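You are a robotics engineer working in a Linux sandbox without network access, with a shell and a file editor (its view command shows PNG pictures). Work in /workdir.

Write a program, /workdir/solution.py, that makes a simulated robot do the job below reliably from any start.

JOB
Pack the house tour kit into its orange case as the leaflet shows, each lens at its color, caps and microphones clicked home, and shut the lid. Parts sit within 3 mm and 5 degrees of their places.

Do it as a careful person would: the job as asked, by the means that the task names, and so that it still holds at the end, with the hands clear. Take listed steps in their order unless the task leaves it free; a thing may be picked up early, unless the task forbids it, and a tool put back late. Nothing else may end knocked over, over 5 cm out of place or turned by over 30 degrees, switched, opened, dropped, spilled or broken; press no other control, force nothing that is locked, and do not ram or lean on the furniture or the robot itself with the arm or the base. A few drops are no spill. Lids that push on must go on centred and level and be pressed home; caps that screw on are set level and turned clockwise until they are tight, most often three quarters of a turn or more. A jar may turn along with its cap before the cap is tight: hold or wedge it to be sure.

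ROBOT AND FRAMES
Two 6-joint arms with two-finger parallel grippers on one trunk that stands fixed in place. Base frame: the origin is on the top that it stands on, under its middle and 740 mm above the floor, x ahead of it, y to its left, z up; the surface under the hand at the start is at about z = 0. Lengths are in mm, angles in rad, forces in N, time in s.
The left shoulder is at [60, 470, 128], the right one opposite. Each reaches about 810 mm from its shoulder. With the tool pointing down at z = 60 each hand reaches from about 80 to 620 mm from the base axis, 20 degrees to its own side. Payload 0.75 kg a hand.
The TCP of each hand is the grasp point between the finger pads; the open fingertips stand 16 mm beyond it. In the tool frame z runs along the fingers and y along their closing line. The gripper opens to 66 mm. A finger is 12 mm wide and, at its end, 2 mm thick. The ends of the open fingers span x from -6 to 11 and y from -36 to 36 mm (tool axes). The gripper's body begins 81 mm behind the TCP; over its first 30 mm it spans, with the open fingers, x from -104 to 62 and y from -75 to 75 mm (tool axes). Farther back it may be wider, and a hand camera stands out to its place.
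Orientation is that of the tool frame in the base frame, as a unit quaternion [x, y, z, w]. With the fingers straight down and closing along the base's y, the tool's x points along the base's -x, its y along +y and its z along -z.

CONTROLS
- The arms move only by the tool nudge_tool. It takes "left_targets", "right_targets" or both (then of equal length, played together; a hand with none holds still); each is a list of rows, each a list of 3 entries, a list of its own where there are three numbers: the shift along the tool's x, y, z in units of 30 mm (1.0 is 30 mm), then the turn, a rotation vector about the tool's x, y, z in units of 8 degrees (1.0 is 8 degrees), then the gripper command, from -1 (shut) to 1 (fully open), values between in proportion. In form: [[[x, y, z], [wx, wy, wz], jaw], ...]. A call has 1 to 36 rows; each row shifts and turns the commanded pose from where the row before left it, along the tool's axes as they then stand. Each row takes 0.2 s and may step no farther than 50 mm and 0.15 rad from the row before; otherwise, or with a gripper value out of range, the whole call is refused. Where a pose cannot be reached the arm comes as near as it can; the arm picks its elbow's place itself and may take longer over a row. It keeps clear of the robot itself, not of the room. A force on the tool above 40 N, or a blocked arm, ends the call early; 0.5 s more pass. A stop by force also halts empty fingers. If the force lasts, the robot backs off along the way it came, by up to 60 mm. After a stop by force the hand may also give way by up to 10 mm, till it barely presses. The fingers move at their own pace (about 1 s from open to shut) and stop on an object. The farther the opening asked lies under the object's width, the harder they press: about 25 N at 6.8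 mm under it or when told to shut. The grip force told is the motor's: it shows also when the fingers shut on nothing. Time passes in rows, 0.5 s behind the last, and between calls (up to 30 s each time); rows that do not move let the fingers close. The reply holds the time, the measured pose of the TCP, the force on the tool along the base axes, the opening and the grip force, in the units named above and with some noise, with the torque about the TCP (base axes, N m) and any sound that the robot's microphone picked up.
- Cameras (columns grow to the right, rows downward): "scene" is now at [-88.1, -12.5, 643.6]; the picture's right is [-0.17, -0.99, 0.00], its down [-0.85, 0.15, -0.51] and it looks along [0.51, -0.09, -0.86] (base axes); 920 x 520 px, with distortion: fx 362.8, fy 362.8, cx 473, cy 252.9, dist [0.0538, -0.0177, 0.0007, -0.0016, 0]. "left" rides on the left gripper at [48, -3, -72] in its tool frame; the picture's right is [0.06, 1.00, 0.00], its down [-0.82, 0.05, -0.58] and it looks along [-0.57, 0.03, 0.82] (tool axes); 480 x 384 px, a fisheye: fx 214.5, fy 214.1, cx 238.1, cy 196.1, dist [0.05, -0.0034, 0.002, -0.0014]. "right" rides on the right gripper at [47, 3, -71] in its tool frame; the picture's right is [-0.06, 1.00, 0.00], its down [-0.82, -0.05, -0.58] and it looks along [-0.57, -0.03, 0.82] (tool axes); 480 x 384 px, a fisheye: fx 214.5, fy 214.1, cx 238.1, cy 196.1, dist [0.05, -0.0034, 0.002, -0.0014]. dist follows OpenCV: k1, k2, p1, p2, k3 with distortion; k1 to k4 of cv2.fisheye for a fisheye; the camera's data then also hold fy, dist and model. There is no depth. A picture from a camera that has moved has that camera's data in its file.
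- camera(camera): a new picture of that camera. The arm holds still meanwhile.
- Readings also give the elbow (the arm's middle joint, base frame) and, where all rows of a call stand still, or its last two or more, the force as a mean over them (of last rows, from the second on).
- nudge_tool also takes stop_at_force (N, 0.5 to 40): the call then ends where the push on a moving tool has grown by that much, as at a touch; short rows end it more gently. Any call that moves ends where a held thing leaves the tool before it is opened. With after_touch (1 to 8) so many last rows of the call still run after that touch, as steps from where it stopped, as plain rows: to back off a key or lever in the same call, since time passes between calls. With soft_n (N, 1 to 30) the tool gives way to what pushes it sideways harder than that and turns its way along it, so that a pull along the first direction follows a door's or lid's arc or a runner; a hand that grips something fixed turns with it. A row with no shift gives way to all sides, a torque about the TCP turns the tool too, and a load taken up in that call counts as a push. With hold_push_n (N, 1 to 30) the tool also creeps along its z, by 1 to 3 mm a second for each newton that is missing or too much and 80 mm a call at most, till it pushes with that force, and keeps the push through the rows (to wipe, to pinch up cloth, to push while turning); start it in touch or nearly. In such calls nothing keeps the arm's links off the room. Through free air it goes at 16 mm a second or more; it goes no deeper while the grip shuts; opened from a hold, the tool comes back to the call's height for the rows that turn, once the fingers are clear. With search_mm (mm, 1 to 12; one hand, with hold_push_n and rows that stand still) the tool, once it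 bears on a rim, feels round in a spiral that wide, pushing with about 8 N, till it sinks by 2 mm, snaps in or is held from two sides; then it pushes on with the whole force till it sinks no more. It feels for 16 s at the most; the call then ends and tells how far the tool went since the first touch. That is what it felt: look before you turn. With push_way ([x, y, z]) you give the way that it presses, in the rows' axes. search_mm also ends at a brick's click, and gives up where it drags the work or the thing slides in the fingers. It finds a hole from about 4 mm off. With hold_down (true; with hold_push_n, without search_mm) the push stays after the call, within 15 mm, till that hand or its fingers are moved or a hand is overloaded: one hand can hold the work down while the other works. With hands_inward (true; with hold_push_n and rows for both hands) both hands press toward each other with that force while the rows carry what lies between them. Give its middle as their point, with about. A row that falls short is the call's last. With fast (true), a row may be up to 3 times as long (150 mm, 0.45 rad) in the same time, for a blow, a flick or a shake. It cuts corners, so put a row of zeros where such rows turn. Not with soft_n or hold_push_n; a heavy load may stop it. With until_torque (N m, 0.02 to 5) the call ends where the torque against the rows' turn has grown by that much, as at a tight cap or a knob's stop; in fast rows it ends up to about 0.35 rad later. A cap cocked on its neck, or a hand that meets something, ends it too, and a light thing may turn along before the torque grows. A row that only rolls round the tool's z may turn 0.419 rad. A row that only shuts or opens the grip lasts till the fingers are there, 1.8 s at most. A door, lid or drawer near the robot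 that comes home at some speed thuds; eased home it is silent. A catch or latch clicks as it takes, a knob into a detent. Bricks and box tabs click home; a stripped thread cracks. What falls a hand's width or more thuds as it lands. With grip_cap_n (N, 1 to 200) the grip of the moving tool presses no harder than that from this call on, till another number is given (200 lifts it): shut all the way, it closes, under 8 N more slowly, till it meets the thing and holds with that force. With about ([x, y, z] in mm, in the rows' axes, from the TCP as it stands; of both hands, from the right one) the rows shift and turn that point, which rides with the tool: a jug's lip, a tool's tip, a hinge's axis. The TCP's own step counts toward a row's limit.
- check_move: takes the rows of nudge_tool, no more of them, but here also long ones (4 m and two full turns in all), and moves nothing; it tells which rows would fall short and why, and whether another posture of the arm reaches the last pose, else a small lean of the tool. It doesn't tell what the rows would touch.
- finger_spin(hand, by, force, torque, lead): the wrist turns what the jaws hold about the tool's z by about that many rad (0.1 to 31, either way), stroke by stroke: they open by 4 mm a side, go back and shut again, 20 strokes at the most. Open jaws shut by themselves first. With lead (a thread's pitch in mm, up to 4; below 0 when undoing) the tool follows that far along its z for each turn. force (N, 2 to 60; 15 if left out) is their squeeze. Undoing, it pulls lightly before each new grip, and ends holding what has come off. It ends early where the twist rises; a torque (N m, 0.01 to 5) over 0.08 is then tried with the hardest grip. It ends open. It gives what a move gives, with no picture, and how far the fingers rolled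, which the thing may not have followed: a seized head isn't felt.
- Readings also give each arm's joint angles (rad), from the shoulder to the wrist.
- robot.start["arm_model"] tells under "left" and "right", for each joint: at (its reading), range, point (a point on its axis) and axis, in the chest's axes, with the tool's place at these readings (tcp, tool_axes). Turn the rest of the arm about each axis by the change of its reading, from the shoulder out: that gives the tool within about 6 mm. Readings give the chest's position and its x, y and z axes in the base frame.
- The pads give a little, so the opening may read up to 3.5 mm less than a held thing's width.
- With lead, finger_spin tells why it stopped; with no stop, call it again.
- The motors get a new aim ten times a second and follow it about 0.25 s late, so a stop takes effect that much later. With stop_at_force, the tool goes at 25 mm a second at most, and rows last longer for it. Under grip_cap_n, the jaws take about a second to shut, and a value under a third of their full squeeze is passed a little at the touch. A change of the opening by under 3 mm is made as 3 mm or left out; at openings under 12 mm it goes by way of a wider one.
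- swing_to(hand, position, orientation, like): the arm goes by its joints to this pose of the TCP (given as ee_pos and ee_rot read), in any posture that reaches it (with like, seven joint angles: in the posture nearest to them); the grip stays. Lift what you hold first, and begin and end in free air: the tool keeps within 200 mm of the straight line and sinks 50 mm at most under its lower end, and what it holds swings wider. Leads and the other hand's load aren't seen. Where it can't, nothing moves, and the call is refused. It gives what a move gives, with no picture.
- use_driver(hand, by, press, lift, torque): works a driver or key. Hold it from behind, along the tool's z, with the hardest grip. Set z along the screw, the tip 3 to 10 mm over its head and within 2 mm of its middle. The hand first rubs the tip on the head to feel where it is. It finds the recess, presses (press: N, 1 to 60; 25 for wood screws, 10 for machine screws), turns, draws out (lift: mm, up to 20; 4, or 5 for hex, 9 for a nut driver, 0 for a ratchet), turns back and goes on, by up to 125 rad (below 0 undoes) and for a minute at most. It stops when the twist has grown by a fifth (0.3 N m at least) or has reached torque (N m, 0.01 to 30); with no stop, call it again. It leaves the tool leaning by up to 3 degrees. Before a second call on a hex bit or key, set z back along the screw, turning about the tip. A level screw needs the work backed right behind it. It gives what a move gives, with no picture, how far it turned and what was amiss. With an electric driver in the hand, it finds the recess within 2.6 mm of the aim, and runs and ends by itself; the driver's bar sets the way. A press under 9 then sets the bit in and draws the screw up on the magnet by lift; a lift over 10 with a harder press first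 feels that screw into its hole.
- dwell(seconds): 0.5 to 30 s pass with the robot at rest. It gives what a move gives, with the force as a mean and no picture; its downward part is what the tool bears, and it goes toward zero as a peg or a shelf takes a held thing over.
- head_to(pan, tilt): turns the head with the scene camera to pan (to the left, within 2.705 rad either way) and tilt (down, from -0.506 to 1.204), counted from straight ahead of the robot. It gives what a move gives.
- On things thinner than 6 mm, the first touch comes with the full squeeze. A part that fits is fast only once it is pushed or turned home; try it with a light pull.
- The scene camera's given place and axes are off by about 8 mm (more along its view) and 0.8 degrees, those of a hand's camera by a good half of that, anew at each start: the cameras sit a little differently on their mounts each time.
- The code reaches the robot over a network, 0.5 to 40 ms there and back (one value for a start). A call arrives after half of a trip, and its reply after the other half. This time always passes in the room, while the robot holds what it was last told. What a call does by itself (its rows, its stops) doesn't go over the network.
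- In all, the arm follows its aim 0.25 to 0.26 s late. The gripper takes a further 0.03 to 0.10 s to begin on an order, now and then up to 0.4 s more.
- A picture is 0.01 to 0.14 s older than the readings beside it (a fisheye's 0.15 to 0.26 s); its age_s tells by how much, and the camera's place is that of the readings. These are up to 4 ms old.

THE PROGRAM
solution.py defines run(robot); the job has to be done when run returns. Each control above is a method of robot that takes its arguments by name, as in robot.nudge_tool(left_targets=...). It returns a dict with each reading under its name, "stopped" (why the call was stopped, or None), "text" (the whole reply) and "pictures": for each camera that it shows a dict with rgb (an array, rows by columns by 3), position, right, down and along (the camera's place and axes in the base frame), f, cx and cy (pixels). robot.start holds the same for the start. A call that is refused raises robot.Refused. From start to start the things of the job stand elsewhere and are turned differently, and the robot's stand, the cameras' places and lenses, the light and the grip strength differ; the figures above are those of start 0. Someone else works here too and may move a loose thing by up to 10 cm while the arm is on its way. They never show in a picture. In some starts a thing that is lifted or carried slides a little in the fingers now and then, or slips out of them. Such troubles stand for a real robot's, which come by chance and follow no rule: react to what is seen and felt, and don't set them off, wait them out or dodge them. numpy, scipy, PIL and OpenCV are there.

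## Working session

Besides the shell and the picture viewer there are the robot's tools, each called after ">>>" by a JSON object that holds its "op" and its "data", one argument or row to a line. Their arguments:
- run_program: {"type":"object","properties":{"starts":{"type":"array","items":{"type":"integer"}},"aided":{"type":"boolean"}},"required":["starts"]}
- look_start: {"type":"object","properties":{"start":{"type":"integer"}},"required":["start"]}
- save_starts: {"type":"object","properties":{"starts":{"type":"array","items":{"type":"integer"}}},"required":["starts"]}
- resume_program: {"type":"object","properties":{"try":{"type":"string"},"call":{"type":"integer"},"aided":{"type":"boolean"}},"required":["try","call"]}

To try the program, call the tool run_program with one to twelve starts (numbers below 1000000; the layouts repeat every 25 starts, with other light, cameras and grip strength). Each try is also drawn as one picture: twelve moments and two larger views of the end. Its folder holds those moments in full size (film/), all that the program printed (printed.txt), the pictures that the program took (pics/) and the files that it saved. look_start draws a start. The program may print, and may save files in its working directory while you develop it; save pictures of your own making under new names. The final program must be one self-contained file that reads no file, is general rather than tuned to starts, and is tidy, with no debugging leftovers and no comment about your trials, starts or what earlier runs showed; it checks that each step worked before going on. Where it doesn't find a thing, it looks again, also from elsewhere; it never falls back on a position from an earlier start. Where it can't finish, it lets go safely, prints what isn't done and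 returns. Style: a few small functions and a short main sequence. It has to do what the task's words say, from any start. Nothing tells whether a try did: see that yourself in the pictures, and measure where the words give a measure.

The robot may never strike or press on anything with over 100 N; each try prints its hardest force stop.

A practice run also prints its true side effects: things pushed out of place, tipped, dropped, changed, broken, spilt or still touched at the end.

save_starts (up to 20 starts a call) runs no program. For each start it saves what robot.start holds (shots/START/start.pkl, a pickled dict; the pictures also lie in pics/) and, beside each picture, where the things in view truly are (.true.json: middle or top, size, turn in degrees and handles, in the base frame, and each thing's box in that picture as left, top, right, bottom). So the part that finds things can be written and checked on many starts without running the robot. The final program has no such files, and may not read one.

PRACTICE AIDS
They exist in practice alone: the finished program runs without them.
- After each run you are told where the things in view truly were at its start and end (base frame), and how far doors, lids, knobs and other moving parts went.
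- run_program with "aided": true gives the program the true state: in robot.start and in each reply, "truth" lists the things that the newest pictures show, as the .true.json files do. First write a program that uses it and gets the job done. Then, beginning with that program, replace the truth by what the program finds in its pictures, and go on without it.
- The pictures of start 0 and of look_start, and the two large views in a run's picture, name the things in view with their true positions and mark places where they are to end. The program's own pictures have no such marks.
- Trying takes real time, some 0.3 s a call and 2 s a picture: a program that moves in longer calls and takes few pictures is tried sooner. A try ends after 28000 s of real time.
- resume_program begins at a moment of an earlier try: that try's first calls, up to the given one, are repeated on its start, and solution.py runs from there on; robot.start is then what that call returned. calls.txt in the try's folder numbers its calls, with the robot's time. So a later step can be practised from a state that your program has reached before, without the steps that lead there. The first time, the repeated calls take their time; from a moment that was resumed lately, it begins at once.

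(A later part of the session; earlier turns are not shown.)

```bash
cd /workdir && wc -l src/* && cat src/10* src/20* src/30* src/40*
```

```text
   106 src/10_geometry.py
   122 src/20_shapes.py
   145 src/30_kit.py
   136 src/40_pictures.py
   200 src/45_finding.py
   209 src/50_arm.py
   151 src/55_room.py
    83 src/60_calibration.py
   286 src/70_bench.py
   134 src/75_planning.py
   165 src/80_handling.py
    93 src/83_sliding.py
    72 src/85_lid.py
    81 src/90_main.py
  1983 total
"""Pack the house tour kit into its case as the leaflet shows, and shut the lid.

Lengths are in mm, angles in rad; a pose is a 4 x 4 matrix, in the base frame unless its name or
its comment says otherwise. The main sequence is at the end of the file.
"""
import collections
import contextlib
import copy
import itertools

import cv2
import numpy as np
from scipy.spatial.transform import Rotation

X, Y, Z = 0, 1, 2
DEG = np.pi / 180


class Setback(Exception):
    """A step did not work out; it may be tried again."""


class Failure(Exception):
    """The job cannot be finished."""


# ---------------------------------------------------------------- poses and fitting

def turn(axis, angle):
    """The pose (or stack of poses) that turns by angle about a coordinate axis."""
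    pose = np.broadcast_to(np.eye(4), np.shape(angle) + (4, 4)).copy()
    i, j = (axis + 1) % 3, (axis + 2) % 3
    pose[..., i, i] = pose[..., j, j] = np.cos(angle)
    pose[..., j, i] = np.sin(angle)
    pose[..., i, j] = -pose[..., j, i]
    return pose


def shift(x=0.0, y=0.0, z=0.0):
    """The pose (or stack of poses) that shifts by x, y, z."""
    pose = np.broadcast_to(np.eye(4), np.broadcast(x, y, z).shape + (4, 4)).copy()
    pose[..., X, 3], pose[..., Y, 3], pose[..., Z, 3] = x, y, z
    return pose


def twist(six):
    """The pose (or stack of poses) of a shift and a rotation vector."""
    six = np.asarray(six, float)
    pose = shift(six[..., 0], six[..., 1], six[..., 2])
    pose[..., :3, :3] = Rotation.from_rotvec(six[..., 3:]).as_matrix()
    return pose


def untwist(pose):
    return np.concatenate([pose[..., :3, 3], Rotation.from_matrix(pose[..., :3, :3]).as_rotvec()], -1)


def inverse(pose):
    return np.linalg.inv(pose)


def rotate(pose, vectors):
    return vectors @ np.swapaxes(pose[..., :3, :3], -1, -2)


def apply(pose, points):
    return rotate(pose, points) + pose[..., None, :3, 3]


def level(pose):
    """The nearest pose that stands upright on the table."""
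    return shift(*pose[:2, 3]) @ turn(Z, np.arctan2(pose[Y, X], pose[X, X]))


def origin(pose):
    return pose[..., :3, 3]


def length(vectors):
    return np.linalg.norm(vectors, axis=-1)


def unit(vectors):
    return vectors / (length(vectors)[..., None] + 1e-9)


def dot(a, b):
    return (a * b).sum(-1)


def grid(*axes):
    """All combinations of the values of the axes, one in each row."""
    return np.stack(np.meshgrid(*axes, indexing="ij"), -1).reshape(-1, len(axes)).astype(float)


def solve(misfit, spread, guess=None, outlier=2.0, rounds=4):
    """Robust least squares for values that are expected within spread of zero."""
    spread = np.asarray(spread, float)
    scaled = np.zeros(len(spread)) if guess is None else guess / np.maximum(spread, 1e-9)
    steps = np.eye(len(spread))
    for _ in range(rounds):
        now = misfit(scaled * spread)
        slope = np.stack([(misfit((scaled + 1e-3 * step) * spread) - now) / 1e-3 for step in steps], 1)
        weighted = slope.T / (1 + (now / outlier) ** 2)
        scaled = scaled - np.linalg.solve(weighted @ slope + steps, weighted @ now + scaled)
    return scaled * spread
# ---------------------------------------------------------------- shapes

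def rectangle(width, depth, x=0.0, y=0.0):
    return np.array([(-1, -1), (1, -1), (1, 1), (-1, 1)]) * (width / 2, depth / 2) + (x, y)


def circle(diameter, x=0.0, y=0.0):
    angles = np.arange(0, 360, 9 if diameter > 15 else 30) * DEG
    return np.c_[np.cos(angles), np.sin(angles)] * diameter / 2 + (x, y)


def at_height(outline, z):
    return np.c_[outline, np.full(len(outline), z)]


def edge_samples(start, end, one_side, other_side, fillet=0.0, spacing=2.5):
    """Points along an edge; each with the edge's direction, its faces' normals and its fillet."""
    count = max(1, int(length(end - start) / spacing))
    points = start + np.outer((np.arange(count) + 0.7) / (count + 0.4), end - start)
    rest = np.r_[unit(end - start), one_side, other_side, fillet]
    return np.c_[points, np.tile(rest, (count, 1))]


class Prism:
    """A convex outline, drawn out from z = low to z = high of a frame, with rounded edges."""

    def __init__(self, outline, low, high, colour, fillet=0.0, frame=np.eye(4)):
        self.colour, self.measures, self.frame = colour, (outline, low, high, colour, fillet), frame
        along = unit(np.roll(outline, -1, 0) - outline)
        out = np.c_[along[:, Y], -along[:, X]]
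        before = np.roll(out, 1, 0)
        core = outline - fillet * (out + before) / (1 + dot(out, before))[:, None]
        self.corners = apply(frame, np.vstack([at_height(outline, low), at_height(outline, high)]))
        self.normals = rotate(frame, np.vstack([at_height(out, 0), (0, 0, -1), (0, 0, 1)]))
        self.reach = (self.corners @ self.normals.T).max(0)
        foot, top = (apply(frame, at_height(core, z)) for z in (low + fillet, high - fillet))
        sides, down, up = self.normals[:-2], self.normals[-2], self.normals[-1]
        edges = []
        for i in range(len(outline)):
            edges.append(edge_samples(top[i - 1], top[i], sides[i - 1], up, fillet))
            if high > low:
                edges.append(edge_samples(foot[i - 1], foot[i], sides[i - 1], down, fillet))
                edges.append(edge_samples(foot[i], top[i], sides[i - 1], sides[i], fillet))
        self.edges = np.vstack(edges)
        self.flat, self.round = high == low, len(outline) > 8
        if self.flat:
            self.edges[:, 6:9] = up
        near, far = np.r_[outline.min(0), low], np.r_[outline.max(0), high]
        self.middle, self.half = frame @ shift(*(near + far) / 2), (far - near) / 2
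        self.radius = self.half[X] if self.round else 0.0

    def placed(self, pose):
        return Prism(*self.measures, pose @ self.frame)

    def entry(self, points, eye, margin):
        """Where the sight from the eye (0) to each point (1) enters the prism, grown by margin; else inf."""
        rate = self.normals @ (points - eye).T + 1e-9
        crossing = (self.reach + margin - self.normals @ eye)[:, None] / rate
        enter = np.where(rate < 0, crossing, 0).max(0)
        return np.where(enter < np.where(rate > 0, crossing, np.inf).min(0), enter, np.inf)


def balls_in(low, high, radius):
    """Balls (x, y, z, radius) that fill a box."""
    axes = [np.linspace(a + radius, b - radius, 1 + int(np.ceil((b - a - 2 * radius) / (1.4 * radius))))
            for a, b in zip(low, high)]
    return grid(*axes, [radius])


def mark(outline, z, colour, frame=np.eye(4)):
    """A flat patch on a face that looks along the frame's z."""
    return Prism(outline, z, z, colour, frame=frame)


class Shape:
    """Prisms and the flat marks on them."""

    def __init__(self, *prisms):
        self.prisms = prisms
        self.solids = [prism for prism in prisms if not prism.flat]
        self.edges = np.vstack([prism.edges for prism in prisms])
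        corners = np.vstack([prism.corners for prism in prisms])
        self.corners, self.low, self.high = corners, corners.min(0), corners.max(0)

    def hides(self, points, eye, margin):
        return np.any([np.zeros(len(points))] + [solid.entry(points, eye, margin) < 1 for solid in self.solids], 0)

    def first_met(self, points, eye):
        """Which prism the sight from the eye through each of the points meets first; -1 for none."""
        entries = np.array([prism.entry(points, eye, 0.02 * i * prism.flat) for i, prism in enumerate(self.prisms)])
        return np.where(np.isfinite(entries).any(0), entries.argmin(0), -1)

    def outline(self, eye):
        """Points on the edges that show from the eye, and the edges' directions, shortened where they are soft."""
        core, along, one, other, fillet = np.split(self.edges, [3, 6, 9, 12], 1)
        sight = unit(eye - core)
        facing = np.c_[dot(one, sight), dot(other, sight)]
        contour = (facing.min(1) < 0) & (facing.max(1) > 0)
        crease = (facing.min(1) > 0.15) & (abs(dot(one, other) - 0.25) < 0.5)
        marked = (facing.min(1) > 0.25) & (dot(one, other) > 0.999)
        grazing = unit(np.cross(along, sight))
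        grazing *= np.sign(dot(grazing, one + other))[:, None]
        points = core + fillet * np.where(contour[:, None], grazing, unit(one + other))
        shown = np.flatnonzero(contour | crease | marked)
        shown = shown[~self.hides(points[shown], eye, -0.6)]
        return points[shown], (along / (1 + 2 * fillet * crease[:, None]))[shown]


def corner_shift(shape, pose, other):
    """How far a shape's corners lie apart, at the most, between two poses."""
    return length(apply(pose, shape.corners) - apply(other, shape.corners)).max()


class Body:
    """A shape at a pose."""

    def __init__(self, name, shape, pose=None):
        self.name, self.shape, self.pose = name, shape, pose

    def hides(self, points, eye, margin=1.5):
        local = apply(inverse(self.pose), np.vstack([points, eye]))
        return self.shape.hides(local[:-1], local[-1], margin)
# ---------------------------------------------------------------- the kit, as the leaflet shows it
# The case's frame: origin under its middle, x to the right, y toward the hinge.

PINCH = np.array([3.5, 0.0, 15.0])      # middle of the fingertips' line of contact, tool frame
AT_PINCH = shift(*PINCH)
FOAM = 36.0
HINGE = shift(0, 93, FOAM)
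LID_OPEN = 105 * DEG
FACING_FRONT = turn(X, 90 * DEG)        # its z looks along -y
FACING_BACK = turn(Z, 180 * DEG) @ FACING_FRONT
LENS_HOLES = (-105, -50, 5)

POCKETS = [
    *(circle(35, x, -48) for x in LENS_HOLES),
    rectangle(73, 39, 85, -48), rectangle(67, 23, 22, 8), rectangle(35, 14, -105, 4), rectangle(35, 14, -55, 4),
    np.array([(-116.5, 37.5), (-33, 37.5), (-33, 41.2), (-3.3, 41.2),
              (-3.3, 62.8), (-33, 62.8), (-33, 66.5), (-116.5, 66.5)]),
    np.array([(65.5, 38.5), (98.3, 38.5), (98.3, 29.2), (122.2, 29.2),
              (122.2, 38.5), (124.5, 38.5), (124.5, 65.5), (65.5, 65.5)])]
LABELS = [*(rectangle(40, 9, x, -75) for x in LENS_HOLES), rectangle(40, 9, 85, -76),
          rectangle(40, 9, 22, -12), rectangle(50, 9, -80, -12), rectangle(50, 9, 95, 74.5),
          rectangle(50, 9, -75, 75)]
FOAM_TOP = Shape(*(mark(outline, FOAM, None) for outline in
                   [rectangle(280, 180), rectangle(270, 170), *POCKETS, *LABELS]))
FOAM_BLOCK = Prism(rectangle(280, 180), 0, FOAM, None)
FOAM_BLOCK.edges = FOAM_BLOCK.edges[:0]             # it only hides what is sunk in it
CASE = Shape(Prism(rectangle(280, 180), 0, FOAM, "orange"), mark(rectangle(272, 172), FOAM, "grey"))
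LID = Shape(Prism(rectangle(280, 180, 0, -93), 24, 28, "orange"),
            *(Prism(rectangle(4, 180, x, -93), 0, 24, "orange") for x in (-138, 138)),
            *(Prism(rectangle(272, 4, 0, y), 0, 24, "orange") for y in (-5, -181)),
            Prism(rectangle(60, 17, 0, -191.5), 18, 22, "dark"))
LEANING = turn(X, 63 * DEG)
LEAFLET = Shape(Prism(rectangle(420, 297, 0, 148.5), -5, 0, "white", frame=LEANING))
LEAFLET_FOOT = Shape(Prism(rectangle(420, 100, 0, 50), -1, 0, "white", frame=LEANING),
                     *(mark(rectangle(78, 48, x, 52), 0, "orange", LEANING) for x in (-153, -27, 122)))
LEAFLET_STAND = Shape(Prism(rectangle(424, 188, 0, 98), 0, 10, None), Prism(rectangle(424, 110, 0, 115), 0, 110, None))
WALL = Shape(Prism(rectangle(2000, 100, 0, 50), 0, 900, None))


def lid_pose(case_pose, angle):
    return case_pose @ HINGE @ turn(X, -np.asarray(angle))


OPEN_CASE = Shape(*CASE.prisms, *(plate.placed(lid_pose(np.eye(4), LID_OPEN)) for plate in LID.prisms))


class Kind:
    """A sort of part. Its frame has its origin under its first prism and, when packed, the case's axes.

    It looks the same after each of its spins, and can lie on the table in each of its rests,
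    of which one is the usual one.
    A grip is a pose of the tool in its frame; the fingertips go bite deep beside it, and
    keep aside from its middle by so much along x.
    """

    def __init__(self, name, prisms, spins=1, bite=10.0, aside=0.0, usual=0):
        self.name, self.shape, block = name, Shape(*prisms), prisms[0]
        self.size, self.middle, self.round = 2 * block.half, origin(block.middle), block.round
        self.usual = usual
        self.centre = (self.shape.low + self.shape.high) / 2
        self.spins = turn(Z, np.arange(spins) * 360 / spins * DEG)
        self.rests = [shift(z=-apply(face, self.shape.corners)[:, Z].min()) @ face for face in
                      [*turn(X, np.array([0, -90, 180, 90]) * DEG), *turn(Y, np.array([90, -90]) * DEG)]]
        self.rests = np.array(self.rests[:3 if self.round else 6]) @ shift(*-self.middle * (1, 1, 0))
        self.rests[:, :2, 3] -= apply(self.rests, self.middle[None])[:, 0, :2]
        grips = []
        for axis, hand in ((X, turn(Z, 90 * DEG)), (Y, np.eye(4)), (Z, turn(X, 90 * DEG))):
            if self.size[axis] < 60 and not (self.round and axis == Y):
                sideways = [other for other in (X, Y, Z) if other != axis and (other == Z or not self.round)]
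                pinches = [np.zeros(3), *(sign * (block.half - bite) * np.eye(3)[other]
                                          for other in sideways for sign in (1, -1))]
                pinches = [pinch + (aside * (axis != X and not pinch[X]), 0, 0) for pinch in pinches]
                for pinch, flip, pitch in itertools.product(pinches, (0, 180), range(0, 360, 15)):
                    pose = shift(*self.middle + pinch) @ hand @ turn(Y, pitch * DEG) @ turn(Z, flip * DEG)
                    grips.append((pose @ shift(*-PINCH), self.size[axis], length(pinch[:2]),
                                  ((block.half + pinch * np.sign(pose[:3, Z])) / (abs(pose[:3, Z]) + 1e-6)).min()))
        self.grips, self.widths, levers, bites = (np.array(each) for each in zip(*grips))
        self.awkwardness = self.widths / 40 + levers / 10 + np.maximum(9 - bites, 0) / 2

    def stands_round(self, pose):
        return self.round and abs(pose[Z, Z]) > 0.9


def lens(colour, height):
    return Kind(colour + " lens", [
        Prism(circle(34), 0, height, "dark", 1.2), Prism(circle(34.1), height - 20, height - 10, colour),
        mark(circle(28.8), height, colour), mark(circle(21.9), height, "glass"), mark(circle(9.5), height, "navy")], 24)


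ALONG_X = turn(Z, 90 * DEG) @ FACING_FRONT
BLUE_LENS, GREEN_LENS, RED_LENS = lens("blue", 34), lens("green", 30), lens("red", 42)
CAP = Kind("cap", [Prism(circle(38.8), 0, 12, "dark", 1.2)], 24, bite=8.0)
BATTERY = Kind("battery", [Prism(rectangle(34, 13), 0, 40, "yellow", 1.4)], 2)
LIGHT = Kind("light", [Prism(rectangle(66, 22), 0, 42, "dark", 1.0),
                       mark(rectangle(60, 36.5, 0, 21), 11, "white", FACING_FRONT)])
CAMERA = Kind("camera", [Prism(rectangle(58, 26), 0, 42, "teal", 1.0), mark(circle(8, -17, 0), 42, "red"),
                         Prism(circle(22, 15, 26), 13, 22, "dark", frame=FACING_FRONT),
                         mark(rectangle(51, 34, 0, 21), 13, "dark", FACING_BACK)], aside=-8.0)
TRIPOD = Kind("tripod", [Prism(rectangle(81.6, 27.6), 0, 27.8, "dark", 1.5),
                         Prism(circle(11.5, 0, 14), 41, 49, "dark", frame=ALONG_X),
                         Prism(circle(20, 0, 14), 49, 65, "grey", 0.5, frame=ALONG_X)], bite=9.0)
CHARGER = Kind("charger", [Prism(rectangle(72, 38), 0, 26, "white", 0.3),
                           *(mark(rectangle(25, 15, x), 26, "dark") for x in (-18.5, 18.5))], 2, bite=7.0)
MIC = Kind("microphone", [Prism(rectangle(23.8, 13.8), 0, 27.8, "dark", 1.4),
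                          *(mark(circle(4, 0, 22.5), 7, "cyan", face) for face in (FACING_FRONT, FACING_BACK))],
           2, bite=8.0, usual=1)

# A part's foot goes in at the height rim of the case's frame, and sinks by depth.
Place = collections.namedtuple("Place", "kind x y rim depth clicks")
PLACES = [
    Place(TRIPOD, -74.75, 52, FOAM, 16, False), Place(CAMERA, 95, 52, FOAM, 26, False),
    Place(LIGHT, 22, 8, FOAM, 26, False), *(Place(BATTERY, x, 4, FOAM, 25, False) for x in (-105, -55)),
    *(Place(kind, x, -48, FOAM, kind.size[Z] - 16, False)
      for kind, x in zip((BLUE_LENS, GREEN_LENS, RED_LENS), LENS_HOLES)),
    *(Place(CAP, x, -48, 52, 8, True) for x in LENS_HOLES),
    Place(CHARGER, 85, -48, FOAM, 16, False), *(Place(MIC, x, -48, 46, 14, True) for x in (66.5, 103.5))]
KINDS = list(dict.fromkeys(place.kind for place in PLACES))


def seat_of(place, lift=0.0):
    """The pose of a packed part in the case's frame, lifted from there."""
    return shift(place.x, place.y, place.rim - place.depth + lift)


class Part(Body):
    """A loose part, how well it matched a picture and from where that was taken."""

    def __init__(self, kind, quality, pose, eye=None):
        super().__init__(kind.name, kind.shape, pose)
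        self.kind, self.quality, self.eye = kind, quality, eye
        self.checked = False            # whether it was seen from close by, and which way it faces

    @property
    def centre(self):
        return apply(self.pose, self.kind.centre[None])[0]

    @property
    def vague(self):
        return self.quality < 0.76 and not self.checked

    def overlaps(self, other):
        """Whether another part takes up the same spot of the table, or of the picture that showed this one."""
        outlines = [cv2.convexHull(np.float32(apply(part.pose, part.shape.corners)[:, :2])) for part in (self, other)]
        return (cv2.intersectConvexConvex(*outlines)[0] > 0.2 * min(map(cv2.contourArea, outlines))
                or other.hides(self.centre[None], self.eye)[0] or self.hides(other.centre[None], self.eye)[0])
# ---------------------------------------------------------------- pictures

class Picture:
    """A camera's picture with the camera's pose; blind marks the pixels that tell nothing."""

    def __init__(self, shot, pose=None):
        self.rgb = np.asarray(shot["rgb"], np.float32)
        self.focus = np.array([shot["f"], shot["fy"]])
        self.centre = np.array([shot["cx"], shot["cy"]])
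        self.dist = np.asarray(shot["dist"], float)
        self.fisheye = shot["model"] == "fisheye"
        self.pose = pose
        if pose is None:
            self.pose = shift(*shot["position"])
            axes = np.c_[shot["right"], shot["down"], shot["along"]]
            self.pose[:3, :3] = Rotation.from_matrix(axes).as_matrix()
        self.smooth = cv2.GaussianBlur(self.rgb, (0, 0), 0.7)
        self.blind = np.zeros(self.rgb.shape[:2], np.uint8)
        self.blind[:3] = self.blind[-3:] = self.blind[:, :3] = self.blind[:, -3:] = 1
        if self.fisheye:
            rows, columns = np.indices(self.blind.shape)
            self.blind[np.hypot(columns - columns.mean(), rows - rows.mean()) > 235] = 1

    @property
    def eye(self):
        return origin(self.pose)

    def project(self, points):
        x, y, z = np.moveaxis((points - self.eye) @ self.pose[:3, :3], -1, 0)
        k = self.dist
        if self.fisheye:
            radius = np.hypot(x, y) + 1e-9
            angle = np.arctan2(radius, z)
            scale = angle * np.polyval([k[3], k[2], k[1], k[0], 1], np.minimum(angle, 1.5) ** 2) / radius
            return np.stack([x * scale, y * scale], -1) * self.focus + self.centre
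        x, y = x / np.maximum(z, 1), y / np.maximum(z, 1)
        square = np.minimum(x * x + y * y, 4)
        scale = np.polyval([k[4], k[1], k[0], 1], square) + 2 * (k[2] * y + k[3] * x)
        return np.stack([x * scale + k[3] * square, y * scale + k[2] * square], -1) * self.focus + self.centre

    def far_points(self, pixels):
        """Points on the pixels' lines of sight: where these meet the table, or 2 m off."""
        undistort = cv2.fisheye.undistortPoints if self.fisheye else cv2.undistortPoints
        scaled = (np.reshape(pixels, (-1, 1, 2)) - self.centre) / self.focus
        sight = unit(rotate(self.pose, at_height(undistort(scaled, np.eye(3), self.dist)[:, 0], 1)))
        return self.eye + sight * self.eye[Z] / np.maximum(-sight[:, Z:], self.eye[Z] / 2000)

    def covered(self, bodies, margin):
        """The pixels that are blind or that show one of the bodies, grown by margin."""
        height, width = self.blind.shape
        points = self.far_points(grid(np.arange(1, height, 3), np.arange(1, width, 3))[:, ::-1])
        hidden = np.any([np.zeros(len(points))] + [body.hides(points, self.eye, margin) for body in bodies], 0)
        hidden = hidden.reshape((height + 1) // 3, -1).astype(np.uint8)
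        return cv2.resize(hidden, (width, height), interpolation=cv2.INTER_NEAREST) | self.blind

    def lookup(self, image, pixels):
        column, row = np.moveaxis(np.rint(pixels).astype(int), -1, 0)
        return image[row.clip(0, image.shape[0] - 1), column.clip(0, image.shape[1] - 1)]

    def sees(self, points):
        return self.lookup(self.blind, self.project(points)) == 0

    def across(self, points, along):
        """The pixels of edge points and the picture's direction across the edge at each."""
        pixels = self.project(points)
        return pixels, unit(self.project(points + 0.2 * along) - pixels)[..., ::-1] * (1, -1)

    def contrast(self, points, along, masked=True):
        """How plainly the picture shows edges at the points: a mean along the last axis."""
        soft = cv2.GaussianBlur(np.log(self.rgb + 10), (0, 0), 1.5)
        counted = 1 - self.blind[..., None] * masked
        soft_x, soft_y = cv2.Sobel(soft, -1, 1, 0) * counted, cv2.Sobel(soft, -1, 0, 1) * counted
        pixels, normal = self.across(points, along)
        slope = self.lookup(soft_x, pixels) * normal[..., :1] + self.lookup(soft_y, pixels) * normal[..., 1:]
        return np.sqrt(np.minimum(length(slope), 1.0)).mean(-1)

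    def nearest_edges(self, points, along, reach):
        """The picture's edges within reach (pixels) of edge points: pixels, normals, strengths."""
        pixels, normal = self.across(points, along)
        offsets = np.arange(-reach - 1, reach + 1.01, 0.5)
        profile = 0
        for aside in (-1, 0, 1):
            line = (pixels + aside * normal[:, ::-1] * (1, -1))[:, None] + offsets[:, None] * normal[:, None]
            profile += cv2.remap(self.smooth, line.astype(np.float32), None, cv2.INTER_CUBIC) / 3
        slope = length(profile[:, 2:] - profile[:, :-2])
        before, here, after = slope[:, :-2], slope[:, 1:-1], slope[:, 2:]
        offsets = offsets[2:-2]
        merit = ((here >= before) & (here >= after)) * np.sqrt(here) * np.exp(-0.5 * (offsets / reach) ** 2)
        best = np.arange(len(pixels)), merit.argmax(1)
        between = (before - after)[best] / np.minimum((before - 2 * here + after)[best], -1e-6) / 4
        found = pixels + (offsets[best[1]] + between.clip(-0.25, 0.25))[:, None] * normal
        return found, normal, here[best] * (merit[best] > 0)


def visible_outline(picture, shape, pose, blockers):
    """The edge points of a shape at a pose, and their directions, that the picture can show."""
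    points, along = shape.outline(origin(inverse(pose) @ picture.pose))
    points, along = apply(pose, points), rotate(pose, along)
    shown = picture.sees(points)
    for blocker in blockers:
        shown[shown] = ~blocker.hides(points[shown], picture.eye)
    return points[shown], along[shown]


def search_edges(picture, shape, pose, pivot, twists, blockers=()):
    """Among the twists of the pose about pivot, the pose whose edges show best."""
    points, along = visible_outline(picture, shape, pose, blockers)
    if len(points) < 12:
        return pose
    every = slice(None, None, 1 + len(points) // 160)
    moves = pivot @ twist(twists) @ inverse(pivot)
    return moves[picture.contrast(apply(moves, points[every]), rotate(moves, along[every])).argmax()] @ pose


def fit_edges(picture, shape, expected, pivot, spread, blockers=(), guess=None, reaches=(6, 4, 3, 2, 2)):
    """Fit a shape's pose to the picture's edges; spread tells how far it may twist about pivot.

    Gives the pose and the share of its visible edges that the picture bears out.
    """
    back = inverse(pivot)
    pose = expected if guess is None else guess
    six = untwist(back @ pose @ inverse(expected) @ pivot)
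    for reach in reaches:
        points, along = visible_outline(picture, shape, pose, blockers)
        if len(points) < 12:
            return expected, 0.0
        found, normal, strength = picture.nearest_edges(points, along, reach)
        local = apply(back @ expected @ inverse(pose), points)
        weight = length(along) * np.minimum(strength / 8, 1) * min(1, (60 / len(points)) ** 0.5)

        def gaps(six):
            return dot(picture.project(apply(pivot @ twist(six), local)) - found, normal)

        six = solve(lambda six: gaps(six) * weight * 6 / reach, spread, six, 1.5 * weight + 1e-6, 3)
        pose = pivot @ twist(six) @ back @ expected
    return pose, np.average((abs(gaps(six)) < 0.8) & (strength > 3), weights=length(along))
```

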